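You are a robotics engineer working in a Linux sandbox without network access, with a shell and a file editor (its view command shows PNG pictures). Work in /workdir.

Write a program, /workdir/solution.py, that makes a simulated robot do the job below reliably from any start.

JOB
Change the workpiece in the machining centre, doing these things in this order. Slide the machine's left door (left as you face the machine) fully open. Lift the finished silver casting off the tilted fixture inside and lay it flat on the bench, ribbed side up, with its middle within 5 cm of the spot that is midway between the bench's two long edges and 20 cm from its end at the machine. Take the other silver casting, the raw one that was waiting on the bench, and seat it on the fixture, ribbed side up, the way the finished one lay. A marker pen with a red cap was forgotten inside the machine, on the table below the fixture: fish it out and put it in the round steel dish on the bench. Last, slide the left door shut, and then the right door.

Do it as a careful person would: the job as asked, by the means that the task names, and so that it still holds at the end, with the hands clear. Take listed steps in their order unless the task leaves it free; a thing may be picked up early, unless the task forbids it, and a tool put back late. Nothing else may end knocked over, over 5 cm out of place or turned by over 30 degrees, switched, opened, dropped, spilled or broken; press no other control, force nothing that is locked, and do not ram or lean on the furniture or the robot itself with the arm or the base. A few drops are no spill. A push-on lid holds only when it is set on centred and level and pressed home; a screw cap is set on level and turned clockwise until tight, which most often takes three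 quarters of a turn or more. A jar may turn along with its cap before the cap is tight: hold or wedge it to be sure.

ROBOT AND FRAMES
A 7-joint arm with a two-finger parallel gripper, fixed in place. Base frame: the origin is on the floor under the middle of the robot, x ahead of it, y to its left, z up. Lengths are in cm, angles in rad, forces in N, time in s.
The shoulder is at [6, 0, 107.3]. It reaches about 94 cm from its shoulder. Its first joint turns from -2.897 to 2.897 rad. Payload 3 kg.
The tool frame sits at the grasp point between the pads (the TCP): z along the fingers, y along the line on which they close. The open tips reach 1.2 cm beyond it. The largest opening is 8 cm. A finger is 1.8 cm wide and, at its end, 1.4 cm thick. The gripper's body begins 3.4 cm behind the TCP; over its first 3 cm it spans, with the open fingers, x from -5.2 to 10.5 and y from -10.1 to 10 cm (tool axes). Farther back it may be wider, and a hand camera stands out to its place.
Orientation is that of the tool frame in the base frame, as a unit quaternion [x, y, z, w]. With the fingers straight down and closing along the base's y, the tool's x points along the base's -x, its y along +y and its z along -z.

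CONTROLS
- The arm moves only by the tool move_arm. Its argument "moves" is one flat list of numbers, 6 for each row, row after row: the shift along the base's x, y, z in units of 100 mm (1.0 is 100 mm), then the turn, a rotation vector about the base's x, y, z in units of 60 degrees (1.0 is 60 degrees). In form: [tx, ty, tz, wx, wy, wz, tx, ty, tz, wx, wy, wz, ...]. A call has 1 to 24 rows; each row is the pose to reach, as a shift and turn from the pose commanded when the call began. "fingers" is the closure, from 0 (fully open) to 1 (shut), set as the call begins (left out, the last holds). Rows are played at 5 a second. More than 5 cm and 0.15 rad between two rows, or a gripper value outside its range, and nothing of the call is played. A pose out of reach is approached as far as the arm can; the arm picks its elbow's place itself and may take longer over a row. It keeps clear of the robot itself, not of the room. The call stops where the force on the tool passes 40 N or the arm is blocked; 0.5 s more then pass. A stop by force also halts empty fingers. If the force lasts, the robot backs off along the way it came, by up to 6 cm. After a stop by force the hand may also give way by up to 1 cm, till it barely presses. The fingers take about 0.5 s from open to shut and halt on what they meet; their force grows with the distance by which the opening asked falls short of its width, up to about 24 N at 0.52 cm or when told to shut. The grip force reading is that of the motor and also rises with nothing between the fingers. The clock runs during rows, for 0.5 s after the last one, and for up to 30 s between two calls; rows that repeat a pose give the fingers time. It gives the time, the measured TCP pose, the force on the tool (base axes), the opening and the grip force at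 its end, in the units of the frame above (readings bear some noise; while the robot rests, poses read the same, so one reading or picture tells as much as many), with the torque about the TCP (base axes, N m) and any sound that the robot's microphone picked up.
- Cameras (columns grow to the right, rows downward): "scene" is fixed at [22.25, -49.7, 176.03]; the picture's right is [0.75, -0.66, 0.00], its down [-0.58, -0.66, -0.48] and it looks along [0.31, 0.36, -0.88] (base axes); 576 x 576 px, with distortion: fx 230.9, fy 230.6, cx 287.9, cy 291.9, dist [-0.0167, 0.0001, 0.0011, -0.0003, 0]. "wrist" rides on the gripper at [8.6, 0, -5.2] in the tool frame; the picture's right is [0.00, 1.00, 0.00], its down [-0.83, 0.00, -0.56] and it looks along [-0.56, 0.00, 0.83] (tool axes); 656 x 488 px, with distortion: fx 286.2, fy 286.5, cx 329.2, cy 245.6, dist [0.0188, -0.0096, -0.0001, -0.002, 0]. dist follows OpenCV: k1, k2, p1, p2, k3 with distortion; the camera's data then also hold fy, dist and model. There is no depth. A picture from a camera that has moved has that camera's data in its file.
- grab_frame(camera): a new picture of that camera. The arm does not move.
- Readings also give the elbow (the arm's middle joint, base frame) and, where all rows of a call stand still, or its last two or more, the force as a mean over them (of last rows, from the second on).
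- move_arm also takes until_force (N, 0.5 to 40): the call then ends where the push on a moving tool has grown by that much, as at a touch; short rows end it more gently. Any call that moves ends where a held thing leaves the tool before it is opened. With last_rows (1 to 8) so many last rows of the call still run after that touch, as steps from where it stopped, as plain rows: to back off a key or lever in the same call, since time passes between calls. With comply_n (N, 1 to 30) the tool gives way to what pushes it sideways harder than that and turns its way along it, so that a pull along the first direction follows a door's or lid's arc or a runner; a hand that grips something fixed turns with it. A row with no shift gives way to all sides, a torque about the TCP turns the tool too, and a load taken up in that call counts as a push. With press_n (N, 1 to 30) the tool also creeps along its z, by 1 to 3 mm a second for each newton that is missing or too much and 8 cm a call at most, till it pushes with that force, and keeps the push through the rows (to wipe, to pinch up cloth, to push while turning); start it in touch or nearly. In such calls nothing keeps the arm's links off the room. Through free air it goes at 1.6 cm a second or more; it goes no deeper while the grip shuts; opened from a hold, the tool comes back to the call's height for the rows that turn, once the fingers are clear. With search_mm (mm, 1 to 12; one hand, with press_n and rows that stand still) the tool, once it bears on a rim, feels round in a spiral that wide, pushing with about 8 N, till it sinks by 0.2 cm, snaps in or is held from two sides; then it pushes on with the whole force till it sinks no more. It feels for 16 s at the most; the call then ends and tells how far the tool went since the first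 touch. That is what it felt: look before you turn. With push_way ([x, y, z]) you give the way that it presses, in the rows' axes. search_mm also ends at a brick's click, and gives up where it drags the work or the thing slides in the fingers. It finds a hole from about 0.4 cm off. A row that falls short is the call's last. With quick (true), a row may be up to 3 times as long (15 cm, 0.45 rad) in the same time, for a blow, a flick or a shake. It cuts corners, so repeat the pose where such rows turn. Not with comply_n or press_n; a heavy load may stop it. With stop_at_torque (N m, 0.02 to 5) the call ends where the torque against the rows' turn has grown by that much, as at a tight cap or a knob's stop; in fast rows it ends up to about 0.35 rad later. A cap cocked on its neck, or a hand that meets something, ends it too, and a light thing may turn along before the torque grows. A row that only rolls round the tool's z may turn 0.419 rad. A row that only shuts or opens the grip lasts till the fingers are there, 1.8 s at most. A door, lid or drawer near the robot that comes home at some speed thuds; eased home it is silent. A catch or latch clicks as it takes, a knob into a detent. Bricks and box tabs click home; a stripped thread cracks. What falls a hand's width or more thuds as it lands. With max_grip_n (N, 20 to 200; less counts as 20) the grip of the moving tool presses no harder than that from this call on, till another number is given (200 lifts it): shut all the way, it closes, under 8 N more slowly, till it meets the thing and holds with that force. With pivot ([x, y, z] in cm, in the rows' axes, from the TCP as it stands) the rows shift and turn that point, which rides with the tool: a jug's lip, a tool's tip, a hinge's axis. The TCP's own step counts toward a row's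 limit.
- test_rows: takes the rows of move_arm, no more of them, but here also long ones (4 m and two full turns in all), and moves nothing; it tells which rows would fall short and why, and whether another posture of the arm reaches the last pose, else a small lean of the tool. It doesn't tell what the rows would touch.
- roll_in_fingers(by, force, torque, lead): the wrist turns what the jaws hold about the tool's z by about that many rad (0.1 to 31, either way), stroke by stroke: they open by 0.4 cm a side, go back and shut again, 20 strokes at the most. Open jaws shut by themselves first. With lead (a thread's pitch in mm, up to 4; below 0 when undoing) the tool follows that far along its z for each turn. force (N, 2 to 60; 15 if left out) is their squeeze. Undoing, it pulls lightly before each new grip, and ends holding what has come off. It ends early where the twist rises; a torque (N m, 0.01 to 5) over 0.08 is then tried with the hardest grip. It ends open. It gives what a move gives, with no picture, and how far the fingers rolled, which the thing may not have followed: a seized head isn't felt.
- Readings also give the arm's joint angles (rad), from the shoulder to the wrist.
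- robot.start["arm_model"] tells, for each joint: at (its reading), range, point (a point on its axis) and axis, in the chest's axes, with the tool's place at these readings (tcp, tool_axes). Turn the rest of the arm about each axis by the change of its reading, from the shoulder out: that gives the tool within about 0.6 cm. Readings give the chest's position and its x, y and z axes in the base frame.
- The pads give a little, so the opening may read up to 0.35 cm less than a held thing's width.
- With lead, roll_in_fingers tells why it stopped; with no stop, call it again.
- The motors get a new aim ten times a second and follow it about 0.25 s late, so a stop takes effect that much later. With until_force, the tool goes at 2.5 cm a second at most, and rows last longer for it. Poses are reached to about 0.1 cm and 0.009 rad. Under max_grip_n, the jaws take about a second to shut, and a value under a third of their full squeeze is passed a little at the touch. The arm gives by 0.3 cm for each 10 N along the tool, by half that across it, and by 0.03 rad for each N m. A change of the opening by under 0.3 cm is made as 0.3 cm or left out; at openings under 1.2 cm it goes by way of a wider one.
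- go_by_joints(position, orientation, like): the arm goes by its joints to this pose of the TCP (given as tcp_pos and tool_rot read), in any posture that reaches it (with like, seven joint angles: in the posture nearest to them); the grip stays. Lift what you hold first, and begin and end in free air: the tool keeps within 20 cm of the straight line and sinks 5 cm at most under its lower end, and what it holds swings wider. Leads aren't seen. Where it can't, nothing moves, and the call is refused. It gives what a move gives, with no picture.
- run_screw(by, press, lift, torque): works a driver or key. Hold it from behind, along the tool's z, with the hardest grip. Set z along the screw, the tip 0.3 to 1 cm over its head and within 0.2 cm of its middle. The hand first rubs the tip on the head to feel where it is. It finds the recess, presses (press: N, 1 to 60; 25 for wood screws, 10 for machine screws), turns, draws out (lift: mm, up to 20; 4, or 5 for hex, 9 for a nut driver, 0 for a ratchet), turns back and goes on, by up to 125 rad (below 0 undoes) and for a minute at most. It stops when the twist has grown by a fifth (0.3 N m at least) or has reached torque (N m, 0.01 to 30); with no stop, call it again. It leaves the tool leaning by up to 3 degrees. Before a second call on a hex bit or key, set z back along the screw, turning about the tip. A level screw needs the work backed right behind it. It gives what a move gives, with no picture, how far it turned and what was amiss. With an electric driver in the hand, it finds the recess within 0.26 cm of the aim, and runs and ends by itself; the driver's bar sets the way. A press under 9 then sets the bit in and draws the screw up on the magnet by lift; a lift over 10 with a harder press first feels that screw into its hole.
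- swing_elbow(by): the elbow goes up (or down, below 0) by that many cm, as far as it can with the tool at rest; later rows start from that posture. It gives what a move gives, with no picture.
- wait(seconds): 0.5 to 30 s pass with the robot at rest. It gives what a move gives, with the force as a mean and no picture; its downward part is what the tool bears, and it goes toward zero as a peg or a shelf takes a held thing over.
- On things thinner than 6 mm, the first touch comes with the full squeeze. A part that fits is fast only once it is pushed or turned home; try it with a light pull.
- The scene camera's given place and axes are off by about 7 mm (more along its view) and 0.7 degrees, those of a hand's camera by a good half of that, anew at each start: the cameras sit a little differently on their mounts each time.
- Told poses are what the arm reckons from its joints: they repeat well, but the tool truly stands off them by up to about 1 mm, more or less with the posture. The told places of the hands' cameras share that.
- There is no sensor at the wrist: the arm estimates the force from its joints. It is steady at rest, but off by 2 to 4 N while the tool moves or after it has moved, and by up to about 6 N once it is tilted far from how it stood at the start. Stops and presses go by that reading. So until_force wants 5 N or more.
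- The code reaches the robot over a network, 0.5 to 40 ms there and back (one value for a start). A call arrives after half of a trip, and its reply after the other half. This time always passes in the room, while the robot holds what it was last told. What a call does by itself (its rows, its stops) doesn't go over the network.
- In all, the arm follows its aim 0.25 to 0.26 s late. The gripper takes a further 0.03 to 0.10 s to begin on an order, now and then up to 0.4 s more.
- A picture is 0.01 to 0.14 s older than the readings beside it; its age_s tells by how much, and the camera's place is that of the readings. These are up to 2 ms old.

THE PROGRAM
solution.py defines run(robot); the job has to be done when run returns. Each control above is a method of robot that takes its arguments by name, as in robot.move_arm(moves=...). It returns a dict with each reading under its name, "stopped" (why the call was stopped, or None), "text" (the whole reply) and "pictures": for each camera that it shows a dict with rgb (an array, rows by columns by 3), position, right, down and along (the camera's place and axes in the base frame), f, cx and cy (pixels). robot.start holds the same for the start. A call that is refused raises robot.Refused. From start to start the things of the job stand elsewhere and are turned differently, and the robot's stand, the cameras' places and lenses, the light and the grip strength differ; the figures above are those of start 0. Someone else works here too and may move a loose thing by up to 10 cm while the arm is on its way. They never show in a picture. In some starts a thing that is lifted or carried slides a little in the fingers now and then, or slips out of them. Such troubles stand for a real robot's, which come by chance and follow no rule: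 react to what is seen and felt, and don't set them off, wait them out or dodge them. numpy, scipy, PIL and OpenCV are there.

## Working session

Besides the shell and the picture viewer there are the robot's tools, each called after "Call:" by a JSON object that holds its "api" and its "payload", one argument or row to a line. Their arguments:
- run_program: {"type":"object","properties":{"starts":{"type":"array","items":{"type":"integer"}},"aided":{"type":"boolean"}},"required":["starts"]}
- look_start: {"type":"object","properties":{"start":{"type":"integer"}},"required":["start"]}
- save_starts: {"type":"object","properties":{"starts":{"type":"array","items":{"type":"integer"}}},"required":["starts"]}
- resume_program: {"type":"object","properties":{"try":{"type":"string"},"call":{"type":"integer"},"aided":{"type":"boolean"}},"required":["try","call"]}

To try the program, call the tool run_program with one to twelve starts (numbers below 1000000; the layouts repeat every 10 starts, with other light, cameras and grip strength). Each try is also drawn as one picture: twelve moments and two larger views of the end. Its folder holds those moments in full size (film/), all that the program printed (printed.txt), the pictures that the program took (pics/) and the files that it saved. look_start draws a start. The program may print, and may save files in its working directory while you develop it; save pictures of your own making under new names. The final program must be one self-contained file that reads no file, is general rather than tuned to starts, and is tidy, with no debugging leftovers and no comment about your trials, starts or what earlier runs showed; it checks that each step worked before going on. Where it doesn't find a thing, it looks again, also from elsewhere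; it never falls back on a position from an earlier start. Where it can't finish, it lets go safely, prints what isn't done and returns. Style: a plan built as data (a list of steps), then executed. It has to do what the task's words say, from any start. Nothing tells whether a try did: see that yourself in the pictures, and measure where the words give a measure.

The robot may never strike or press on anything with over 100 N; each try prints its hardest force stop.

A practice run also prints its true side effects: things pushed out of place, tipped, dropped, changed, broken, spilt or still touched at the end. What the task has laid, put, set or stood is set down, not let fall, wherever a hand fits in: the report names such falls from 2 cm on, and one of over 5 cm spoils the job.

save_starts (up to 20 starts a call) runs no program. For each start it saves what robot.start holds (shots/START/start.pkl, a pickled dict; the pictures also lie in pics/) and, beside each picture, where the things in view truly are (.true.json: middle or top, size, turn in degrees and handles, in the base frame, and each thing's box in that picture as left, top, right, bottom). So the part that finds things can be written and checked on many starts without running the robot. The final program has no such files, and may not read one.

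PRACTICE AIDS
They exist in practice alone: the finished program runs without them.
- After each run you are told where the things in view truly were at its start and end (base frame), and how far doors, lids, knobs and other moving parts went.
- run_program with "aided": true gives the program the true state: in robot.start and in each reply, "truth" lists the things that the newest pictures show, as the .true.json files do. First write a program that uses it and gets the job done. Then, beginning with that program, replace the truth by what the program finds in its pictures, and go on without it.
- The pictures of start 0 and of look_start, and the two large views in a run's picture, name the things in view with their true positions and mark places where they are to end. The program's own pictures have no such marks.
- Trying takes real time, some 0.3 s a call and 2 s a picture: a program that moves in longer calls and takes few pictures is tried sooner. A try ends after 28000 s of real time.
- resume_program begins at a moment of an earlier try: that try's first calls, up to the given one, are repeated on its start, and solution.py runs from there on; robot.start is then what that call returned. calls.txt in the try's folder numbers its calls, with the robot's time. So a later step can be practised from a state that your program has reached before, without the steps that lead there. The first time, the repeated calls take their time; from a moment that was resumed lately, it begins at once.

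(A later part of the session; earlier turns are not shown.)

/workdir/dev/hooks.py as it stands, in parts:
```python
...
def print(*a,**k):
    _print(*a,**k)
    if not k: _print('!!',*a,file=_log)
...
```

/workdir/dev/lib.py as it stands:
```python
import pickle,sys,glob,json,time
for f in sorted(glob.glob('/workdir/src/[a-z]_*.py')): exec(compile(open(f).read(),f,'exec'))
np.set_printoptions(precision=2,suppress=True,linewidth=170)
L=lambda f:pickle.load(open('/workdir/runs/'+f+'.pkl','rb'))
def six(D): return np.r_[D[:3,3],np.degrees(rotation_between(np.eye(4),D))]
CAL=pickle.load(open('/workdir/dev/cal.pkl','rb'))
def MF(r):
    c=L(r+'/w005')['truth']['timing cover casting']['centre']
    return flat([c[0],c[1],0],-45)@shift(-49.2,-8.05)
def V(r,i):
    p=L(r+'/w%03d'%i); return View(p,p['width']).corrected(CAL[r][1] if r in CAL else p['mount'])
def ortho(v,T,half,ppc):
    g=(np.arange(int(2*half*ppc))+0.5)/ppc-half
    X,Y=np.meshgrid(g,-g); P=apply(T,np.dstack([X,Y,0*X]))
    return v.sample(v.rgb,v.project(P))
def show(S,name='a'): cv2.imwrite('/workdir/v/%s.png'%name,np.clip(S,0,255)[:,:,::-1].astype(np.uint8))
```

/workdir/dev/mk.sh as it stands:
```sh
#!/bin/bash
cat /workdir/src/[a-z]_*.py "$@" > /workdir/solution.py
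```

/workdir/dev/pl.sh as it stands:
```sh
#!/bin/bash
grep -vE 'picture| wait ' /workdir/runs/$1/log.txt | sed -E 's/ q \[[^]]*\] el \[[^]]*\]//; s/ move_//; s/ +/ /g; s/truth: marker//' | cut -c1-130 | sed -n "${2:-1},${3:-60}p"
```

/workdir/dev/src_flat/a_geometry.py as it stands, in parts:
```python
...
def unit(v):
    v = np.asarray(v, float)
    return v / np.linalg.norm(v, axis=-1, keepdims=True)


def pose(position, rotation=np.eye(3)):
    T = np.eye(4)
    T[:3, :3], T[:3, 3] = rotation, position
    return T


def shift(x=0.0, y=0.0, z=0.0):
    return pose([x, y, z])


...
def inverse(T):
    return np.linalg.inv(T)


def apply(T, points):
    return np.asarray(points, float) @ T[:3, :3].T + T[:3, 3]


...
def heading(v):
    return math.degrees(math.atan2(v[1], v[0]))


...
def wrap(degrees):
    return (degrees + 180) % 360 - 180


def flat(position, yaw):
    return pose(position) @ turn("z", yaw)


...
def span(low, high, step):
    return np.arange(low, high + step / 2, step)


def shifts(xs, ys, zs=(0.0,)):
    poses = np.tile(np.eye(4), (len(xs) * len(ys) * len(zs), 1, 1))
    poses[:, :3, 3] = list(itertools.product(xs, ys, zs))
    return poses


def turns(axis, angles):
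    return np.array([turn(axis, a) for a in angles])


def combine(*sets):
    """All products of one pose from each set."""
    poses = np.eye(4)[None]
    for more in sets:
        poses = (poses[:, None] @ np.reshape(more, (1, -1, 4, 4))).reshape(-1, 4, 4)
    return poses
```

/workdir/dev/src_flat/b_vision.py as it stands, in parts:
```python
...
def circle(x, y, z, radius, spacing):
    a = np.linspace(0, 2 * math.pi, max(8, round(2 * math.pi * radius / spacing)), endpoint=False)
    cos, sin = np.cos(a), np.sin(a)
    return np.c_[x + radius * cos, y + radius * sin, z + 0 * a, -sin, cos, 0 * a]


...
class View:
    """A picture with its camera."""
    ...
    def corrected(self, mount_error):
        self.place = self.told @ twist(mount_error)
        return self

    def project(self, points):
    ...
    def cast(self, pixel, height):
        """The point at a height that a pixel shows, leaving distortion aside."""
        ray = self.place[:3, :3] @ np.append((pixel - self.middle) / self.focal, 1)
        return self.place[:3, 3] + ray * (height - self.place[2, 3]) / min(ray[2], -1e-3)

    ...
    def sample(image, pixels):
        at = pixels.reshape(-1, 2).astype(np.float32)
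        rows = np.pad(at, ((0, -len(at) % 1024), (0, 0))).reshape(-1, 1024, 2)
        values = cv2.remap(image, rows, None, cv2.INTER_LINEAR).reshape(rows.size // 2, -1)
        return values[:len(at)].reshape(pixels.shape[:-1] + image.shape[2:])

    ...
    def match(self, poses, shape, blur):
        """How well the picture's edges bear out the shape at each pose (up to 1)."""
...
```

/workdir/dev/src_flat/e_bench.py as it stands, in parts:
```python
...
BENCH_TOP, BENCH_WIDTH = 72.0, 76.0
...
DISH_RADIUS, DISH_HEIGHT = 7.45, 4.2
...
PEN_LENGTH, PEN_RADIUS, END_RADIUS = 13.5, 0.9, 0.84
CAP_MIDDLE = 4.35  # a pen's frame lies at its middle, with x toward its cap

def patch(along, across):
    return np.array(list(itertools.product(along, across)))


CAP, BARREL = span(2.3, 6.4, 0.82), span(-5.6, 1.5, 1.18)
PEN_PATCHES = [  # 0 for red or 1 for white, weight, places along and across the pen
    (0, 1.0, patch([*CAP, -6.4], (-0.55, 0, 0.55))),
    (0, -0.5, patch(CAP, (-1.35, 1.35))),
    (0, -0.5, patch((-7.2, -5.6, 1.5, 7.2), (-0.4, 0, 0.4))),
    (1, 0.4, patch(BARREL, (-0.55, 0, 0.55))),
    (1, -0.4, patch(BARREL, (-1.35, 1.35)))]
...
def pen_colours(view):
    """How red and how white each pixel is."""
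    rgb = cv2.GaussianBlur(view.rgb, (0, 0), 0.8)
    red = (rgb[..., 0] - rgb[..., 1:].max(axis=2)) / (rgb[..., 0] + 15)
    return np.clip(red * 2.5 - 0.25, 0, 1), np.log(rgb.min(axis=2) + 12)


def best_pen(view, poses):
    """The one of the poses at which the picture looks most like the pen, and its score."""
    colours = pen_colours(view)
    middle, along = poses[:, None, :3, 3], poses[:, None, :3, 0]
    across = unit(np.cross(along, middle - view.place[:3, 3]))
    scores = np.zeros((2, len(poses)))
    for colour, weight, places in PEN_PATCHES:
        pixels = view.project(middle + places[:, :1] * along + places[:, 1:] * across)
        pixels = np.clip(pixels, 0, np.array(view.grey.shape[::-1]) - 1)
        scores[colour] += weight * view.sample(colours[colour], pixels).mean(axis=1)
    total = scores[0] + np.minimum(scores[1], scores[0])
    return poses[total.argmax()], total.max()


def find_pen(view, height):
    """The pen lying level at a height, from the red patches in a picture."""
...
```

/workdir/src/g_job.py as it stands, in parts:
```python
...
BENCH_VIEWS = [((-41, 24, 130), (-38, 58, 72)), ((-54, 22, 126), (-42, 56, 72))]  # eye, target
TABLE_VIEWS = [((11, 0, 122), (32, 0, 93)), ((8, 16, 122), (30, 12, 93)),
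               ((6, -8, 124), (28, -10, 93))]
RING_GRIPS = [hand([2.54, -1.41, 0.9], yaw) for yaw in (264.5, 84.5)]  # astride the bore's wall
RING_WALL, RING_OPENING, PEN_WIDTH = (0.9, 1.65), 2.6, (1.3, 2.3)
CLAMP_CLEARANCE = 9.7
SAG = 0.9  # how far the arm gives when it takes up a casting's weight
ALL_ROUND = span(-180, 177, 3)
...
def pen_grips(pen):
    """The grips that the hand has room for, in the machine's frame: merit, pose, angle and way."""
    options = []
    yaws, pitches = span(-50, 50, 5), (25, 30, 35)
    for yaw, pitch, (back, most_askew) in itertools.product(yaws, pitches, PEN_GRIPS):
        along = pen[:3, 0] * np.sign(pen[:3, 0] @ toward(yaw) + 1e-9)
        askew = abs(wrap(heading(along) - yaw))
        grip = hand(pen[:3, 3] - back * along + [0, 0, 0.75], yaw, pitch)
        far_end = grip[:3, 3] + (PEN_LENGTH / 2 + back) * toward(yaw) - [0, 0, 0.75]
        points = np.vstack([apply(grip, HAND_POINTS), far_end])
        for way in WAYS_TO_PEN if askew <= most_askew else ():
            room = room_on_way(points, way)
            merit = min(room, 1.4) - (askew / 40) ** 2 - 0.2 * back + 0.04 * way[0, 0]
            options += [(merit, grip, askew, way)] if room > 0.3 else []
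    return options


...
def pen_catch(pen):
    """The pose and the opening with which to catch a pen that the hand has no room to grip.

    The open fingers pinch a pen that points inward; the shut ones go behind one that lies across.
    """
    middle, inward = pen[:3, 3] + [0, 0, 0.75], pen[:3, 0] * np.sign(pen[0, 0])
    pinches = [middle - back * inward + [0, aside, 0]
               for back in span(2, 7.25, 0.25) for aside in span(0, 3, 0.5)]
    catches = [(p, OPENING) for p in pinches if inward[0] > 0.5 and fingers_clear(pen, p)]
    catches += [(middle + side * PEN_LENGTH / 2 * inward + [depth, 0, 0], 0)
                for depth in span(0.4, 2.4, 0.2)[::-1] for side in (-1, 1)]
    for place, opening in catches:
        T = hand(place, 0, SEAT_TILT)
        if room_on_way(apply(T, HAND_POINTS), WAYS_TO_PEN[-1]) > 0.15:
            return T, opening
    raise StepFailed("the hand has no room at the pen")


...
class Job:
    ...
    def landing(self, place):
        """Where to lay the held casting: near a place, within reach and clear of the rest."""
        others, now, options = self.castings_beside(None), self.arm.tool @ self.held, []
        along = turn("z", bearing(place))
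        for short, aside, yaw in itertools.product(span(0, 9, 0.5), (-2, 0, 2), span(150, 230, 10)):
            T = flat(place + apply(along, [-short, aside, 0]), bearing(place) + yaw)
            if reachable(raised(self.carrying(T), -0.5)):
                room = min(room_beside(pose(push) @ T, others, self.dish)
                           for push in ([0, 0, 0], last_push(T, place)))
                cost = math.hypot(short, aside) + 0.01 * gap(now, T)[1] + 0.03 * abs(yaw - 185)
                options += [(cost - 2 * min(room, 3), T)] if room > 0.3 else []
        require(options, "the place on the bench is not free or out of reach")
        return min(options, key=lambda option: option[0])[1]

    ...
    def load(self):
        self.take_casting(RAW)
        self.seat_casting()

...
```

```bash
cd /workdir/dev; ls ../runs/041_start27/w*.pkl | head -12 | xargs -n1 basename | tr '\n' ' '; python3 - <<'E'
from lib import *
fs=sorted(glob.glob('/workdir/runs/041_start27/w*.pkl'))
ims=[pickle.load(open(f,'rb'))['rgb'][60:380,100:560] for f in fs[4:7]]
show(np.hstack(ims))
E
```

```text
w004.pkl w008.pkl w026.pkl w037.pkl w050.pkl w053.pkl w056.pkl w063.pkl w066.pkl w069.pkl w076.pkl w079.pkl 
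```

View /workdir/v/a.png

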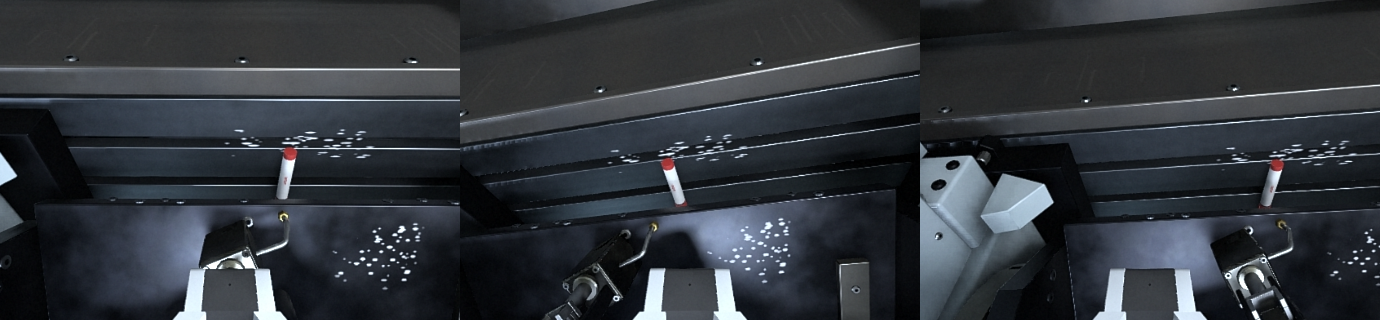

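```bash
cd /workdir/dev; cat > t35.py <<'E'
from lib import *
import re,os
items=[]
for f in sorted(glob.glob('/workdir/runs/*/log.txt')):
    run=f.split('/')[-2]
    if int(run[:3])<20: continue
    Ls=open(f).read().split('\n'); last=None
    for l in Ls:
        m=re.match(r'\s+#(\d+) picture',l)
        if m: last=int(m.group(1))
        if '> find_pen' in l and last:
            p=L(run+'/w%03d'%last); t=p['truth'].get('marker pen')
            if t and p['machine'] is not None: items.append((run,last))
pickle.dump(items,open('penpics.pkl','wb')); print(len(items))
E
python3 t35.py
cat > t36.py <<'E'
from lib import *
def run_all():
    R=[]
    for run,i in pickle.load(open('penpics.pkl','rb')):
        p=L(run+'/w%03d'%i); t=p['truth']['marker pen']; v=View(p,p['width']).corrected(p['mount']); M=inverse(p['machine'])
        eye=apply(M,v.place[:3,3]); indish=eye[1]>25; c=np.array(t['centre'])
        if indish and c[2]>80: continue
        if not indish and c[2]<90: continue
        T,s=find_pen(v,BENCH_TOP+DISH_HEIGHT if indish else 92.9)
        if T is None: print(run,i,'none'); continue
        e=M[:3,:3]@(T[:3,3]-c); a=wrap(2*(t['yaw']+45))/2
        R.append((2 if indish else int(eye[2]<112),a,e[0],e[1],wrap(2*(heading(T[:3,0])-t['yaw']))/2,s,apply(M,c)[0]))
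    R=np.array(R)
    for k,n in enumerate(('high','low','dish')):
        for lo,hi in ((0,25),(25,60),(60,91)) if k<2 else ((0,91),):
            r=R[(R[:,0]==k)&(abs(R[:,1])>=lo)&(abs(R[:,1])<hi)&((R[:,6]<41)|(k>0))]
            if len(r): print(n,lo,len(r),'mean',r[:,2:6].mean(0),'sd',r[:,2:5].std(0),'max',abs(r[:,2:5]).max(0),'min score %.2f'%r[:,5].min())
    print('deep',R[(R[:,6]>41)&(R[:,0]==0)][:3,2:6])
run_all()
def best_pen(view, poses):
    colours = pen_colours(view)
    middle, along = poses[:, None, :3, 3], poses[:, None, :3, 0]
    sight = middle - view.place[:3, 3]
    across = unit(np.cross(along, sight))
    facing, receding = np.cross(along, across), np.sign((along * sight).sum(axis=2, keepdims=True))
    scores = np.zeros((2, len(poses)))
    for colour, weight, places in PEN_PATCHES:
        x, y = places[:, :1], places[:, 1:]
        z = np.sqrt(np.maximum(END_RADIUS ** 2 - y ** 2, 0)) * np.sign(x * receding + PEN_LENGTH / 2)
        pixels = view.project(middle + x * along + y * across + z * facing)
        pixels = np.clip(pixels, 0, np.array(view.grey.shape[::-1]) - 1)
        scores[colour] += weight * view.sample(colours[colour], pixels).mean(axis=1)
    total = scores[0] + np.minimum(scores[1], scores[0])
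    return poses[total.argmax()], total.max()
print('new'); run_all()
E
python3 t36.py
```

```text
143
040_start21 75 none
high 0 8 mean [0.63 0.12 0.5  1.44] sd [0.08 0.15 0.71] max [0.75 0.29 1.  ] min score 1.32
high 25 22 mean [ 0.18  0.15 -0.09  1.38] sd [0.31 0.26 1.24] max [0.6  0.55 2.  ] min score 1.08
high 60 11 mean [ 0.1  -0.03 -1.    1.45] sd [0.16 0.1  1.04] max [0.33 0.18 2.  ] min score 1.31
low 0 9 mean [ 1.27  0.16 -0.    1.25] sd [0.17 0.25 1.49] max [1.5  0.56 2.  ] min score 1.16
low 25 43 mean [0.5  0.13 0.33 1.29] sd [0.76 0.73 1.86] max [2.74 1.92 5.  ] min score 0.87
low 60 13 mean [ 0.25 -0.27 -1.85  1.42] sd [0.28 0.42 2.14] max [0.69 0.89 4.  ] min score 1.32
deep [[-3.35  0.35  4.    0.7 ]
 [-3.3   0.27  2.    0.83]
 [-1.02  0.46  3.    0.72]]
new
040_start21 75 none
high 0 8 mean [0.63 0.12 0.5  1.44] sd [0.08 0.15 0.71] max [0.75 0.29 1.  ] min score 1.32
high 25 22 mean [ 0.18  0.15 -0.09  1.38] sd [0.31 0.26 1.24] max [0.6  0.55 2.  ] min score 1.08
high 60 11 mean [ 0.1  -0.03 -1.    1.45] sd [0.16 0.1  1.04] max [0.33 0.18 2.  ] min score 1.31
low 0 9 mean [ 1.27  0.16 -0.    1.25] sd [0.17 0.25 1.49] max [1.5  0.56 2.  ] min score 1.16
low 25 43 mean [0.5  0.13 0.33 1.29] sd [0.76 0.73 1.86] max [2.74 1.92 5.  ] min score 0.87
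low 60 13 mean [ 0.25 -0.27 -1.85  1.42] sd [0.28 0.42 2.14] max [0.69 0.89 4.  ] min score 1.32
deep [[-3.35  0.35  4.    0.7 ]
 [-3.3   0.27  2.    0.83]
 [-1.02  0.46  3.    0.72]]
```

```bash
cd /workdir/dev; sed -i "s/^print('new'); run_all()/import lib; lib.best_pen=best_pen; print('new'); run_all()/; s/^run_all()$//" t36.py; python3 t36.py
```

```text
new
040_start21 75 none
high 0 8 mean [0.08 0.17 0.12 1.6 ] sd [0.05 0.08 0.33] max [0.14 0.24 1.  ] min score 1.49
high 25 22 mean [0.01 0.11 0.18 1.49] sd [0.14 0.09 0.72] max [0.3  0.31 1.  ] min score 1.28
high 60 11 mean [0.08 0.1  0.64 1.49] sd [0.13 0.08 1.07] max [0.21 0.22 2.  ] min score 1.32
low 0 9 mean [-0.03  0.18 -0.33  1.46] sd [0.1  0.12 0.47] max [0.16 0.31 1.  ] min score 1.39
low 25 43 mean [-0.01  0.15 -0.09  1.48] sd [0.44 0.3  0.86] max [2.65 1.96 3.  ] min score 0.83
low 60 13 mean [ 0.24  0.08 -1.08  1.54] sd [0.15 0.12 0.62] max [0.52 0.26 2.  ] min score 1.34
deep [[-1.52  0.45  3.    0.68]
 [-1.61  0.15  0.    0.7 ]
 [-1.62  0.47  3.    0.69]]
```

```bash
cd /workdir; python3 - <<'E'
def sub(f,a,b):
    s=open(f).read(); assert s.count(a)==1,(f,a,s.count(a)); open(f,'w').write(s.replace(a,b))
sub('src/e_bench.py','''    across = unit(np.cross(along, middle - view.place[:3, 3]))
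    scores = np.zeros((2, len(poses)))
    for colour, weight, places in PEN_PATCHES:
        pixels = view.project(middle + places[:, :1] * along + places[:, 1:] * across)
''','''    sight = middle - view.place[:3, 3]
    across = unit(np.cross(along, sight))
    facing, receding = np.cross(along, across), np.sign((along * sight).sum(axis=2, keepdims=True))
    scores = np.zeros((2, len(poses)))
    for colour, weight, places in PEN_PATCHES:
        x, y = places[:, :1], places[:, 1:]
        bulge = np.sqrt(np.maximum(END_RADIUS ** 2 - y ** 2, 0))
        z = np.where(x * receding < -PEN_LENGTH / 2, -bulge, bulge)  # the near end shows its face
        pixels = view.project(middle + x * along + y * across + z * facing)
''')
sub('src/g_job.py','''TABLE_VIEWS = [((11, 0, 122), (32, 0, 93)), ((8, 16, 122), (30, 12, 93)),
               ((6, -8, 124), (28, -10, 93))]''','''TABLE_VIEWS = [((11, 0, 122), (32, 0, 93)), ((10, 2, 108), (36, 2, 93)),
               ((8, 16, 122), (30, 12, 93)), ((6, -8, 124), (28, -10, 93))]''')
E
awk 'length>100{print FILENAME": "FNR": "length}' src/*.py; cd dev; ./mk.sh hooks.py r.py e19.py
```

```text
(no output)
```

Call:
{"api": "resume_program", "payload": {
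  "try": "039_start27",
  "call": 121,
  "aided": true
}}

```text
start 27: the program ran to its end; ended at 588 s after 170 calls; force stops 0; side effects: none; picture: runs/042_start27/film.png
truly, at the start (base frame, cm): left machine door middle [62.4, 6.1, 145.3], slid to 0.0 (shut 0.0, open 44.8); timing cover casting middle [78.7, -37.8, 125.5], turned -135.0 degrees; robot bench top [36.4, 105.0, 72.0], turned -135.0 degrees; raw timing cover middle [19.1, 70.1, 73.5], turned -135.0 degrees; fixture seat top [79.3, -38.6, 124.3], turned -135.0 degrees; marker pen middle [62.6, -30.5, 92.9], turned -87.0 degrees; chip dish middle [47.4, 34.7, 74.1], turned -135.0 degrees; right machine door middle [-8.3, -64.7, 145.3], slid to 44.8 (shut 0.0, open 44.8)
truly, at the end (base frame, cm): left machine door middle [94.1, 37.7, 145.3], slid to 44.8 (shut 0.0, open 44.8); timing cover casting middle [60.4, 60.5, 73.5], turned -122.0 degrees; raw timing cover middle [78.7, -37.8, 125.5], turned -135.0 degrees; fixture seat top [79.3, -38.6, 124.3], turned -135.0 degrees; marker pen middle [73.2, -32.6, 92.9], turned -45.0 degrees; chip dish middle [47.4, 34.7, 74.1], turned -135.0 degrees; right machine door middle [-8.3, -64.7, 145.3], slid to 44.8 (shut 0.0, open 44.8)
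truly, parts that move: left machine door slides from 0 (shut) to 448 (open) mm: 0 at the start, 0 to 448 on the way, 448 at the end; right machine door slides from 0 (shut) to 448 (open) mm: 448 at the start, 448 to 448 on the way, 448 at the end; front fixture clamp turns from 0 (shut) to 72 (open) degrees: 72 at the start, 72 to 72 on the way, 72 at the end; front piston rod slides from 0 (shut) to 13 (open) mm: 13.3 at the start, 13.3 to 13.3 on the way, 13.3 at the end; tilting fixture turns from 0 (shut) to 35 (open) degrees: 35 at the start, 35 to 35 on the way, 35 at the end; right fixture clamp turns from 0 (shut) to 72 (open) degrees: 72 at the start, 72 to 72 on the way, 72 at the end; right piston rod slides from 0 (shut) to 13 (open) mm: 13.3 at the start, 13.3 to 13.3 on the way, 13.3 at the end; left fixture clamp turns from 0 (shut) to 72 (open) degrees: 72 at the start, 72 to 72 on the way, 72 at the end
pen at [41.59  7.86 92.9 ] 0.0
Trouble with 'trial': the fingers missed the pen
Trouble with 'trial': the fingers missed the pen
Trouble with 'trial': the fingers missed the pen
Trouble with 'trial': the fingers missed the pen
Trouble with 'trial': the fingers missed the pen
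The job is done.
```

```bash
cd /workdir; grep -E '^==|^!!|lower|passed its|find_pen' runs/042_start27/log.txt | sed -E 's/ q \[[^]]*\] el \[[^]]*\]//; s/ move_//; s/ +/ /g; s/tilt 0.0//' | cut -c1-140
```

```text
== trial | call 121
 > find_pen T[ 62.81 -30.57 92.9 ] yaw -86.0  | 1.44
 > find_pen T[ 62.83 -30.63 92.9 ] yaw -87.0  | 1.49
 lower [31.2 3.38 93.65] yaw -25 pitch 35 run -6 room 2.5
 lower [29.61 8. 93.77] yaw 0 pitch 40 run -6 room 2.8
 > find_pen T[ 66.46 -25.6 92.9 ] yaw -44.0  | 1.45
!! pen at [41.59 7.86 92.9 ] 0.0
 > find_pen T[ 72.45 -31.22 92.9 ] yaw 138.0  | 0.67
 > find_pen T[ 71.12 -30.16 92.9 ] yaw 137.0  | 0.94
 > find_pen T[ 70.5 -29.67 92.9 ] yaw 136.0  | 1.07
 lower [32.42 7.86 93.65] yaw 0 pitch 35 run -12 room 2.2
!! Trouble with 'trial': the fingers missed the pen
== trial | call 190
 > find_pen T[ 72.43 -31.2 92.9 ] yaw 138.0  | 0.68
 > find_pen T[ 70.52 -29.73 92.9 ] yaw 134.0  | 0.95
 > find_pen T[ 70.67 -29.66 92.9 ] yaw 137.0  | 1.06
 lower [32.52 8.26 93.65] yaw 5 pitch 35 run -9 room 2.0
!! Trouble with 'trial': the fingers missed the pen
== trial | call 215
 > find_pen T[ 72.43 -31.16 92.9 ] yaw 138.0  | 0.68
 > find_pen T[ 70.56 -29.72 92.9 ] yaw 133.0  | 0.95
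 > find_pen T[ 70.66 -29.69 92.9 ] yaw 137.0  | 1.06
 lower [32.54 8.33 93.65] yaw 5 pitch 35 run -9 room 2.0
!! Trouble with 'trial': the fingers missed the pen
== trial | call 240
 > find_pen T[ 72.45 -31.18 92.9 ] yaw 138.0  | 0.69
 > find_pen T[ 70.56 -29.73 92.9 ] yaw 134.0  | 0.94
 > find_pen T[ 70.63 -29.67 92.9 ] yaw 137.0  | 1.04
 lower [32.5 8.23 93.65] yaw 5 pitch 35 run -9 room 2.0
!! Trouble with 'trial': the fingers missed the pen
== trial | call 265
 > find_pen T[ 72.43 -31.19 92.9 ] yaw 138.0  | 0.68
 > find_pen T[ 70.84 -30.01 92.9 ] yaw 135.0  | 0.93
 > find_pen T[ 70.62 -29.66 92.9 ] yaw 137.0  | 1.03
 lower [32.49 8.14 93.65] yaw 10 pitch 35 run -9 room 1.9
!! Trouble with 'trial': the fingers missed the pen
!! The job is done.
```

```bash
cd /workdir/dev; grep -B1 'find_pen' ../runs/042_start27/log.txt | grep picture | head -7 | tr '\n' ' '; python3 - <<'E'
from lib import *
import re
Ls=open('/workdir/runs/042_start27/log.txt').read().split('\n'); ids=[int(re.findall(r'\d+',Ls[i-1])[0]) for i,l in enumerate(Ls) if 'find_pen' in l]
ims=[]
for i in ids[3:6]:
    p=L('042_start27/w%03d'%i); v=View(p,p['width']).corrected(p['mount']); t=p['truth']['marker pen']; T=flat(t['centre'],t['yaw'])
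    im=p['rgb'].copy(); c=v.project(T[:3,3]).astype(int); x0,y0=c[0]-70,c[1]-70
    im=cv2.resize(im[y0:y0+130,x0:x0+140],None,fx=3,fy=3,interpolation=cv2.INTER_CUBIC)
    for s in (-6.75,0,2,6.75):
        q=(v.project(apply(T,[s,0,0.85]))-[x0,y0]+0.5)*3; cv2.circle(im,tuple(int(a) for a in q),3,(0,255,0),-1)
    ims.append(im); print(apply(inverse(p['machine']),v.place[:3,3]),best_pen(v,T[None])[1])
show(np.hstack(ims))
E
```

```text
  #4 picture   #8 picture   #36 picture   #49 picture   #52 picture   #56 picture   #73 picture [ 11.     0.05 122.12] 0.24105367064476013
[  9.88   2.01 108.23] 0.5967915948713198
[ 11.1    7.93 105.11] 0.4322353713796474
```

View /workdir/v/a.png

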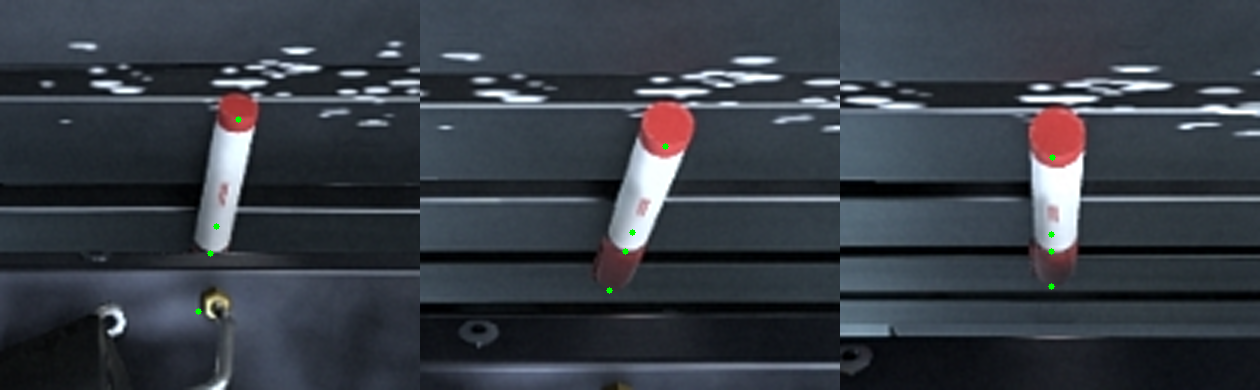

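```bash
cd /workdir/dev; python3 t35.py; cat > t36.py <<'E'
from lib import *
import lib
D=[]
for run,i in pickle.load(open('penpics.pkl','rb')):
    p=L(run+'/w%03d'%i); t=p['truth']['marker pen']; v=View(p,p['width']).corrected(p['mount']); M=inverse(p['machine'])
    eye=apply(M,v.place[:3,3]); c=np.array(t['centre']); indish=c[2]<80
    if (eye[1]>18 and eye[0]<0)!=indish: continue
    D.append((run,i,v,M,t,c,eye,indish))
def run_all():
    R=[]
    for run,i,v,M,t,c,eye,indish in D:
        T,s=lib.find_pen(v,BENCH_TOP+DISH_HEIGHT if indish else 92.9)
        if T is None: print(run,i,'none'); continue
        e=M[:3,:3]@(T[:3,3]-c); a=wrap(2*(t['yaw']+45))/2; deep=apply(M,c)[0]>41 and not indish
        R.append((2 if indish else int(eye[2]<112)+3*deep,a,e[0],e[1],wrap(2*(heading(T[:3,0])-t['yaw']))/2,s))
        if not deep and np.hypot(*e[:2])>1: print('  off',run,i,e,s)
    R=np.array(R)
    for k,n in enumerate(('high','low','dish','deephigh','deeplow')):
        r=R[(R[:,0]==k)]
        if len(r): print(n,len(r),'mean',r[:,2:6].mean(0),'sd',r[:,2:5].std(0),'max',abs(r[:,2:5]).max(0),'score %.2f %.2f'%(r[:,5].min(),r[:,5].max()))
run_all()
def find_pen(view, height):
    red = np.uint8(pen_colours(view)[0] > 0.5) * view.free
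    _, _, stats, middles = cv2.connectedComponentsWithStats(red)
    caps = [view.cast(p, height) for p in middles[1:][stats[1:, cv2.CC_STAT_AREA] > 20]]
    if not caps: return None, 0.0
    near = span(-1, 1, 0.5)
    T, _ = best_pen(view, combine([pose(cap) for cap in caps], shifts(near, near), turns("z", span(0, 355, 5)), shifts((-CAP_MIDDLE,6.4),[0])))
    near = span(-0.6, 0.6, 0.1)
    return best_pen(view, combine(T, shifts(near, near), turns("z", span(-6, 6, 1))))
lib.find_pen=find_pen
old=list(PEN_PATCHES)
for w in (0.4,0.5):
    lib.PEN_PATCHES=[(0,1-w,patch(CAP,(-.55,0,.55))),(0,w,patch([-6.45],(-.4,0,.4)))]+old[1:]
    print('plug',w); run_all()
lib.PEN_PATCHES=[(0,.6,patch(CAP,(-.55,0,.55))),(0,.4,patch([-6.45],(-.4,0,.4)))]+old[1:4]+[(1,-.2,patch(BARREL,(-1.35,1.35))),(1,-.2,patch((-6.45,2.6),(-.4,0,.4)))]
print('ends'); run_all()
E
python3 t36.py
```

```text
161
  off 029_start15 161 [-2.65  1.96  0.  ] 0.8654515482485294
high 42 mean [0.04 0.12 0.31 1.51] sd [0.13 0.09 0.8 ] max [0.3  0.31 2.  ] score 1.28 1.66
low 67 mean [ 0.04  0.14 -0.3   1.49] sd [0.38 0.25 0.86] max [2.65 1.96 3.  ] score 0.83 1.64
dish 21 mean [-0.06  0.25 -1.29  1.2 ] sd [0.1  0.12 1.78] max [0.29 0.48 7.  ] score 1.12 1.24
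deephigh 20 mean [-1.57  0.36  2.    0.69] sd [0.06 0.18 1.84] max [1.72 0.49 4.  ] score 0.67 0.71
deeplow 10 mean [-3.79  0.22  0.7   1.  ] sd [0.23 0.05 1.49] max [3.98 0.3  2.  ] score 0.93 1.07
plug 0.4
high 42 mean [0.04 0.12 0.24 1.51] sd [0.14 0.08 0.84] max [0.28 0.24 2.  ] score 1.34 1.65
low 67 mean [ 0.08  0.11 -0.51  1.5 ] sd [0.18 0.12 0.84] max [0.47 0.31 2.  ] score 0.93 1.64
dish 21 mean [-0.07  0.27 -1.14  1.2 ] sd [0.11 0.11 1.83] max [0.26 0.48 7.  ] score 1.12 1.24
deephigh 20 mean [-0.17  0.08 -0.95  0.83] sd [0.08 0.27 2.42] max [0.28 0.72 5.  ] score 0.80 0.91
deeplow 10 mean [-1.19  0.23  0.3   1.08] sd [1.58 0.04 0.9 ] max [3.75 0.27 2.  ] score 1.04 1.12
plug 0.5
high 42 mean [0.05 0.12 0.24 1.52] sd [0.13 0.08 0.84] max [0.28 0.24 2.  ] score 1.35 1.65
low 67 mean [ 0.07  0.11 -0.52  1.5 ] sd [0.18 0.12 0.84] max [0.47 0.31 2.  ] score 1.01 1.64
dish 21 mean [-0.07  0.27 -1.14  1.21] sd [0.11 0.11 1.81] max [0.26 0.48 7.  ] score 1.13 1.25
deephigh 20 mean [-0.17  0.09 -0.7   1.02] sd [0.07 0.17 1.52] max [0.29 0.37 3.  ] score 1.00 1.09
deeplow 10 mean [-0.16  0.26  0.1   1.16] sd [0.04 0.02 0.3 ] max [0.23 0.29 1.  ] score 1.10 1.18
ends
high 42 mean [0.03 0.1  0.38 1.45] sd [0.13 0.09 0.58] max [0.29 0.24 1.  ] score 1.29 1.55
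low 67 mean [ 0.08  0.09 -0.18  1.44] sd [0.17 0.12 0.83] max [0.52 0.33 2.  ] score 0.94 1.55
dish 21 mean [-0.07  0.2  -0.86  1.29] sd [0.1  0.12 1.96] max [0.26 0.48 7.  ] score 1.21 1.33
deephigh 20 mean [-0.16  0.09 -0.7   0.83] sd [0.08 0.18 1.52] max [0.29 0.37 3.  ] score 0.80 0.91
deeplow 10 mean [-0.1   0.24 -0.    0.98] sd [0.04 0.05 0.63] max [0.13 0.29 1.  ] score 0.91 1.01
```

```bash
cd /workdir; python3 - <<'E'
def sub(f,a,b):
    s=open(f).read(); assert s.count(a)==1,(f,a,s.count(a)); open(f,'w').write(s.replace(a,b))
f='src/e_bench.py'
sub(f,'''CAP_MIDDLE = 4.35  # a pen's frame lies at its middle, with x toward its cap''','''CAP_MIDDLE, PLUG = 4.35, -6.45  # a pen's red parts; its frame lies at its middle, x toward its cap''')
sub(f,'''    (0, 1.0, patch([*CAP, -6.4], (-0.55, 0, 0.55))),
''','''    (0, 0.5, patch(CAP, (-0.55, 0, 0.55))),
    (0, 0.5, patch([PLUG], (-0.4, 0, 0.4))),
''')
sub(f,'''    caps = [view.cast(p, height) for p in middles[1:][stats[1:, cv2.CC_STAT_AREA] > 20]]
    if not caps:
        return None, 0.0
    near = span(-1, 1, 0.5)
    T, _ = best_pen(view, combine([pose(cap) for cap in caps], shifts(near, near),
                                  turns("z", span(0, 355, 5)), shift(-CAP_MIDDLE)))
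''','''    spots = [pose(view.cast(p, height)) for p in middles[1:][stats[1:, cv2.CC_STAT_AREA] > 20]]
    if not spots:
        return None, 0.0
    near = span(-1, 1, 0.5)
    T, _ = best_pen(view, combine(spots, shifts(near, near), turns("z", span(0, 355, 5)),
                                  shifts((-CAP_MIDDLE, -PLUG), [0])))
''')
E
awk 'length>100{print FILENAME": "FNR": "length}' src/*.py; cd dev; cat > t37.py <<'E'
from lib import *
out=[]
for run in ('039_start20','039_start24','039_start26','039_start29'):
  for f in sorted(glob.glob('/workdir/runs/%s/w*.pkl'%run)):
    p=pickle.load(open(f,'rb'))
    if p['machine'] is None: continue
    v=View(p,p['width']).corrected(p['mount']); t=p['truth'].get('marker pen')
    for h in (92.9,76.2):
        T,s=find_pen(v,h)
        if T is None: continue
        px=v.project(np.array(t['centre'],float)); q=v.project(T[:3,3])
        if np.linalg.norm(px-q)>60: out.append((round(float(s),2),run,f[-7:-4],h,np.round(apply(inverse(p['machine']),T[:3,3]))))
out.sort(key=lambda o:-o[0]); print(len(out)); [print(o) for o in out[:8]]
E
python3 t37.py; ./mk.sh hooks.py r.py e19.py
```

```text
97
(0.7, '039_start24', '183', 92.9, array([-24., -99.,  93.]))
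(0.68, '039_start24', '079', 92.9, array([-82.,  57.,  93.]))
(0.68, '039_start26', '076', 92.9, array([-75.,  59.,  93.]))
(0.67, '039_start20', '178', 92.9, array([-21.,  36.,  93.]))
(0.65, '039_start24', '076', 92.9, array([-75.,  59.,  93.]))
(0.65, '039_start29', '146', 76.2, array([ 42., -10.,  76.]))
(0.65, '039_start29', '175', 92.9, array([-22.,  36.,  93.]))
(0.64, '039_start24', '148', 92.9, array([-74.,  61.,  93.]))
```

Call:
{"api": "resume_program", "payload": {
  "try": "039_start27",
  "call": 121,
  "aided": true
}}

```text
start 27: the program ran to its end; ended at 681 s after 221 calls; force stops 0; side effects: none; picture: runs/043_start27/film.png
truly, at the start (base frame, cm): left machine door middle [62.4, 6.1, 145.3], slid to 0.0 (shut 0.0, open 44.8); timing cover casting middle [78.7, -37.8, 125.5], turned -135.0 degrees; robot bench top [36.4, 105.0, 72.0], turned -135.0 degrees; raw timing cover middle [19.1, 70.1, 73.5], turned -135.0 degrees; fixture seat top [79.3, -38.6, 124.3], turned -135.0 degrees; marker pen middle [62.6, -30.5, 92.9], turned -87.0 degrees; chip dish middle [47.4, 34.7, 74.1], turned -135.0 degrees; right machine door middle [-8.3, -64.7, 145.3], slid to 44.8 (shut 0.0, open 44.8)
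truly, at the end (base frame, cm): left machine door middle [94.1, 37.7, 145.3], slid to 44.8 (shut 0.0, open 44.8); timing cover casting middle [60.4, 60.5, 73.5], turned -122.0 degrees; raw timing cover middle [78.7, -37.8, 125.5], turned -135.0 degrees; fixture seat top [79.3, -38.6, 124.3], turned -135.0 degrees; marker pen middle [73.1, -34.6, 92.8], turned -28.0 degrees; chip dish middle [47.4, 34.7, 74.1], turned -135.0 degrees; right machine door middle [-8.3, -64.7, 145.3], slid to 44.8 (shut 0.0, open 44.8)
truly, parts that move: left machine door slides from 0 (shut) to 448 (open) mm: 0 at the start, 0 to 448 on the way, 448 at the end; right machine door slides from 0 (shut) to 448 (open) mm: 448 at the start, 448 to 448 on the way, 448 at the end; front fixture clamp turns from 0 (shut) to 72 (open) degrees: 72 at the start, 72 to 72 on the way, 72 at the end; front piston rod slides from 0 (shut) to 13 (open) mm: 13.3 at the start, 13.3 to 13.3 on the way, 13.3 at the end; tilting fixture turns from 0 (shut) to 35 (open) degrees: 35 at the start, 35 to 35 on the way, 35 at the end; right fixture clamp turns from 0 (shut) to 72 (open) degrees: 72 at the start, 72 to 72 on the way, 72 at the end; right piston rod slides from 0 (shut) to 13 (open) mm: 13.3 at the start, 13.3 to 13.3 on the way, 13.3 at the end; left fixture clamp turns from 0 (shut) to 72 (open) degrees: 72 at the start, 72 to 72 on the way, 72 at the end
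pen at [41.73  7.86 92.9 ] 0.0
pen at [41.52  8.36 92.9 ] 23.0
Trouble with 'trial': the hand has no room at the pen
Trouble with 'trial': the hand has no room at the pen
Trouble with 'trial': the hand has no room at the pen
Trouble with 'trial': the hand has no room at the pen
The job is done.
```

```bash
cd /workdir; grep -E '^==|^!!|lower|passed its' runs/043_start27/log.txt | sed -E 's/ q \[[^]]*\] el \[[^]]*\]//; s/ move_//; s/ +/ /g; s/tilt 0.0//' | cut -c1-140
```

```text
== trial | call 121
 lower [31.23 3.5 93.65] yaw -25 pitch 35 run -6 room 2.4
 lower [29.96 8. 93.79] yaw -0 pitch 38 run -6 room 3.0
!! pen at [41.73 7.86 92.9 ] 0.0
 lower [34.83 8.03 93.65] yaw 0 pitch 35 run -12 room 0.2
 lower [32.62 7.83 93.65] yaw 5 pitch 35 run -9 room 1.9
== trial | call 210
 lower [27.48 1.4 93.7 ] yaw 30 pitch 37 run -6 room 3.0
!! pen at [41.52 8.36 92.9 ] 23.0
 lower [34.8 5.66 93.65] yaw 0 pitch 35 run -12 room 0.2
 lower [34.81 7.68 93.65] yaw 0 pitch 35 run -12 room 0.2
!! Trouble with 'trial': the hand has no room at the pen
== trial | call 291
 lower [34.66 5.6 93.65] yaw 0 pitch 35 run -12 room 0.3
!! Trouble with 'trial': the hand has no room at the pen
== trial | call 324
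!! Trouble with 'trial': the hand has no room at the pen
== trial | call 333
!! Trouble with 'trial': the hand has no room at the pen
!! The job is done.
```

```bash
cd /workdir; dev/pl.sh 043_start27 1 400 | sed -n '/pen at \[41.52/,$p' | grep -vE ' w [3-6]\.[0-9]+ ' | head -48 | cut -c1-100
```

```text
!! pen at [41.52 8.36 92.9 ] 23.0
 #114 t=489.9 [29.69, -0.33, 130.0] F [-1.3, -0.8, -0.4] w 0.0 27.4 
 #115 t=493.0 [52.7, -23.32, 118.67] F [-0.7, 0.2, -1.0] w 0.0 27.0 
 > find_pen T[ 73.41 -31.76 92.9 ] yaw -20.0 tilt 0.0 | 1.08
 #118 t=495.7 [52.69, -23.3, 118.67] F [-1.0, 0.3, -0.9] w 7.98 0.1 
 #119 t=499.1 [58.36, -20.86, 105.62] F [0.8, 1.9, 1.2] w 7.98 0.1 
 #120 t=500.2 [58.36, -20.85, 105.65] F [0.9, 1.9, 1.0] w 7.98 0.0 
 lower [34.8 5.66 93.65] yaw 0 pitch 35 run -12 room 0.2
 #121 t=503.2 [58.33, -20.93, 96.26] F [-1.6, -0.9, 1.7] w 7.98 0.1 
 #122 t=506.5 [66.68, -29.15, 96.16] F [-9.7, 8.9, -3.6] w 7.98 0.1 
 #123 t=508.2 [66.91, -29.44, 95.34] F [-1.6, 0.4, 2.5] w 7.98 0.0 row 6: the force on the tool chan
 #132 t=518.5 [66.83, -29.38, 95.35] F [-2.5, 0.6, 3.2] w 2.87 0.1 
 #133 t=519.6 [66.86, -29.4, 95.34] F [-3.4, 1.3, 2.7] w 2.48 0.1 
 #134 t=521.0 [66.84, -29.38, 95.35] F [-2.4, 0.6, 3.3] w 0.0 27.4 
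 #135 t=524.5 [65.11, -25.57, 95.24] F [0.3, 0.4, 1.1] w 0.0 27.5 
 #139 t=532.6 [58.32, -20.86, 105.7] F [0.7, -0.9, 0.5] w 8.01 0.1 
 > find_pen T[ 73.62 -31.96 92.9 ] yaw -21.0 tilt 0.0 | 1.37
 #142 t=535.0 [58.32, -20.86, 105.7] F [0.6, -0.8, 0.6] w 8.01 0.0 
 #143 t=537.0 [59.79, -19.48, 105.61] F [1.2, -1.6, -0.1] w 8.01 0.1 
 #144 t=538.2 [59.78, -19.49, 105.62] F [1.2, -1.7, 0.0] w 8.01 0.0 
 lower [34.81 7.68 93.65] yaw 0 pitch 35 run -12 room 0.2
 #145 t=541.1 [59.81, -19.46, 96.27] F [0.1, 0.5, -1.4] w 8.01 0.0 
 #146 t=544.5 [68.09, -27.75, 96.13] F [-4.6, 6.7, -2.2] w 8.01 0.0 
 #147 t=545.6 [68.13, -27.84, 96.06] F [-5.2, 2.5, 0.0] w 8.01 0.1 row 2: the force on the tool chan
 #156 t=556.7 [68.12, -27.84, 96.03] F [-6.0, 5.8, -1.2] w 2.9 0.1 
 #157 t=557.8 [68.14, -27.83, 96.03] F [-7.4, 3.4, -1.0] w 2.48 0.1 
 #158 t=559.1 [68.11, -27.82, 96.03] F [-5.5, 3.5, -1.3] w 0.0 26.9 
 #159 t=562.4 [66.03, -24.48, 96.05] F [-0.9, 0.2, 0.6] w 0.0 27.3 
 #163 t=570.1 [59.74, -19.53, 105.55] F [0.5, 0.3, 0.2] w 8.01 0.1 
 > find_pen T[ 73.66 -32.07 92.9 ] yaw -21.0 tilt 0.0 | 1.38
 #166 t=572.5 [59.74, -19.53, 105.55] F [0.4, 0.4, 0.1] w 8.01 0.1 
!! Trouble with 'trial': the hand has no room at the pen
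 #168 t=577.5 [52.71, -23.3, 118.66] F [-2.7, -1.0, -0.5] w 8.01 0.0 
 #169 t=581.3 [41.18, -11.79, 124.39] F [-2.0, -0.1, 0.1] w 8.01 0.0 
 #170 t=585.0 [29.71, -0.3, 129.99] F [-1.8, -0.7, -0.6] w 8.01 0.0 
== trial | call 291
 #171 t=586.5 [29.65, -0.41, 129.98] F [-1.8, -1.3, -0.2] w 8.01 0.1 
 #172 t=589.7 [52.72, -23.29, 118.72] F [-0.4, 0.1, -0.6] w 8.01 0.0 
 > find_pen T[ 73.5 -31.79 92.9 ] yaw -20.0 tilt 0.0 | 1.08
 #175 t=592.0 [52.72, -23.26, 118.7] F [-0.3, -0.1, -0.6] w 8.01 0.0 
 #176 t=595.4 [58.22, -20.88, 105.66] F [0.1, -0.3, 0.4] w 8.01 0.0 
 #177 t=596.5 [58.21, -20.87, 105.67] F [0.1, -0.1, 0.3] w 8.01 0.0 
 lower [34.66 5.6 93.65] yaw 0 pitch 35 run -12 room 0.3
 #178 t=599.4 [58.21, -20.8, 96.28] F [0.7, -0.2, -0.8] w 8.01 0.0 
 #179 t=603.1 [66.57, -29.27, 96.15] F [-3.7, 1.3, -1.2] w 8.01 0.1 
 #180 t=605.1 [66.75, -29.38, 93.72] F [-1.6, -1.2, -0.6] w 8.01 0.1 
 #189 t=616.6 [66.76, -29.39, 93.72] F [-2.1, -1.4, -0.6] w 2.9 0.1 
 #190 t=617.7 [66.76, -29.39, 93.72] F [-2.0, -1.4, -0.6] w 2.48 0.0 
```

```bash
cd /workdir; python3 - <<'E'
def sub(f,a,b):
    s=open(f).read(); assert s.count(a)==1,(f,a,s.count(a)); open(f,'w').write(s.replace(a,b))
g='src/g_job.py'
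sub(g,'WAYS_TO_PEN[-1]) > 0.15:','WAYS_TO_PEN[-1]) > LEAST_ROOM:')
sub(g,'''if room > 0.3 else []
    return options
''','''if room > LEAST_ROOM else []
    return options
''')
sub(g,'''T)] if room > 0.3 else []''','''T)] if room > LEAST_ROOM else []''')
sub(g,'CLAMP_CLEARANCE = 9.7\n','CLAMP_CLEARANCE, LEAST_ROOM = 9.7, 0.3\n')
E
cd dev; sed -i 's/^PLAN=.*/PLAN=[trial(35,4,34.0),trial(-35,12,34.0),trial(-25,-4,34.2),trial(25,-8,33),trial(35,14,33.5)]/' e19.py; ./mk.sh hooks.py r.py e19.py
```

```text
(no output)
```

Call:
{"api": "resume_program", "payload": {
  "try": "039_start27",
  "call": 121,
  "aided": true
}}

```text
start 27: the program ran to its end; ended at 489 s after 114 calls; force stops 0; side effects: none; picture: runs/044_start27/film.png
truly, at the start (base frame, cm): left machine door middle [62.4, 6.1, 145.3], slid to 0.0 (shut 0.0, open 44.8); timing cover casting middle [78.7, -37.8, 125.5], turned -135.0 degrees; robot bench top [36.4, 105.0, 72.0], turned -135.0 degrees; raw timing cover middle [19.1, 70.1, 73.5], turned -135.0 degrees; fixture seat top [79.3, -38.6, 124.3], turned -135.0 degrees; marker pen middle [62.6, -30.5, 92.9], turned -87.0 degrees; chip dish middle [47.4, 34.7, 74.1], turned -135.0 degrees; right machine door middle [-8.3, -64.7, 145.3], slid to 44.8 (shut 0.0, open 44.8)
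truly, at the end (base frame, cm): left machine door middle [94.1, 37.7, 145.3], slid to 44.8 (shut 0.0, open 44.8); timing cover casting middle [60.4, 60.5, 73.5], turned -122.0 degrees; raw timing cover middle [78.7, -37.8, 125.5], turned -135.0 degrees; fixture seat top [79.3, -38.6, 124.3], turned -135.0 degrees; marker pen middle [74.7, -31.5, 93.0], turned -16.0 degrees; chip dish middle [47.4, 34.7, 74.1], turned -135.0 degrees; right machine door middle [-8.3, -64.7, 145.3], slid to 44.8 (shut 0.0, open 44.8)
truly, parts that move: left machine door slides from 0 (shut) to 448 (open) mm: 0 at the start, 0 to 448 on the way, 448 at the end; right machine door slides from 0 (shut) to 448 (open) mm: 448 at the start, 448 to 448 on the way, 448 at the end; front fixture clamp turns from 0 (shut) to 72 (open) degrees: 72 at the start, 72 to 72 on the way, 72 at the end; front piston rod slides from 0 (shut) to 13 (open) mm: 13.3 at the start, 13.3 to 13.3 on the way, 13.3 at the end; tilting fixture turns from 0 (shut) to 35 (open) degrees: 35 at the start, 35 to 35 on the way, 35 at the end; right fixture clamp turns from 0 (shut) to 72 (open) degrees: 72 at the start, 72 to 72 on the way, 72 at the end; right piston rod slides from 0 (shut) to 13 (open) mm: 13.3 at the start, 13.3 to 13.3 on the way, 13.3 at the end; left fixture clamp turns from 0 (shut) to 72 (open) degrees: 72 at the start, 72 to 72 on the way, 72 at the end
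pen at [40.53  8.92 92.9 ] 30.0
Trouble with 'trial': the hand has no room at the pen
Trouble with 'trial': the hand has no room at the pen
Trouble with 'trial': the hand has no room at the pen
Trouble with 'trial': the hand has no room at the pen
Trouble with 'trial': the hand has no room at the pen
The job is done.
```

```bash
cd /workdir; grep -E '^==|^!!|lower|passed its' runs/044_start27/log.txt | sed -E 's/ q \[[^]]*\] el \[[^]]*\]//; s/ move_//; s/ +/ /g; s/tilt 0.0//' | cut -c1-140
```

```text
== trial | call 121
 lower [31.31 3.43 93.65] yaw -25 pitch 35 run -6 room 2.4
 lower [30.21 2.75 93.83] yaw 35 pitch 39 run -6 room 2.1
!! pen at [40.53 8.92 92.9 ] 30.0
 lower [34.59 5.67 93.65] yaw 0 pitch 35 run -12 room 0.4
!! Trouble with 'trial': the hand has no room at the pen
== trial | call 199
!! Trouble with 'trial': the hand has no room at the pen
== trial | call 208
!! Trouble with 'trial': the hand has no room at the pen
== trial | call 217
!! Trouble with 'trial': the hand has no room at the pen
== trial | call 226
!! Trouble with 'trial': the hand has no room at the pen
!! The job is done.
```

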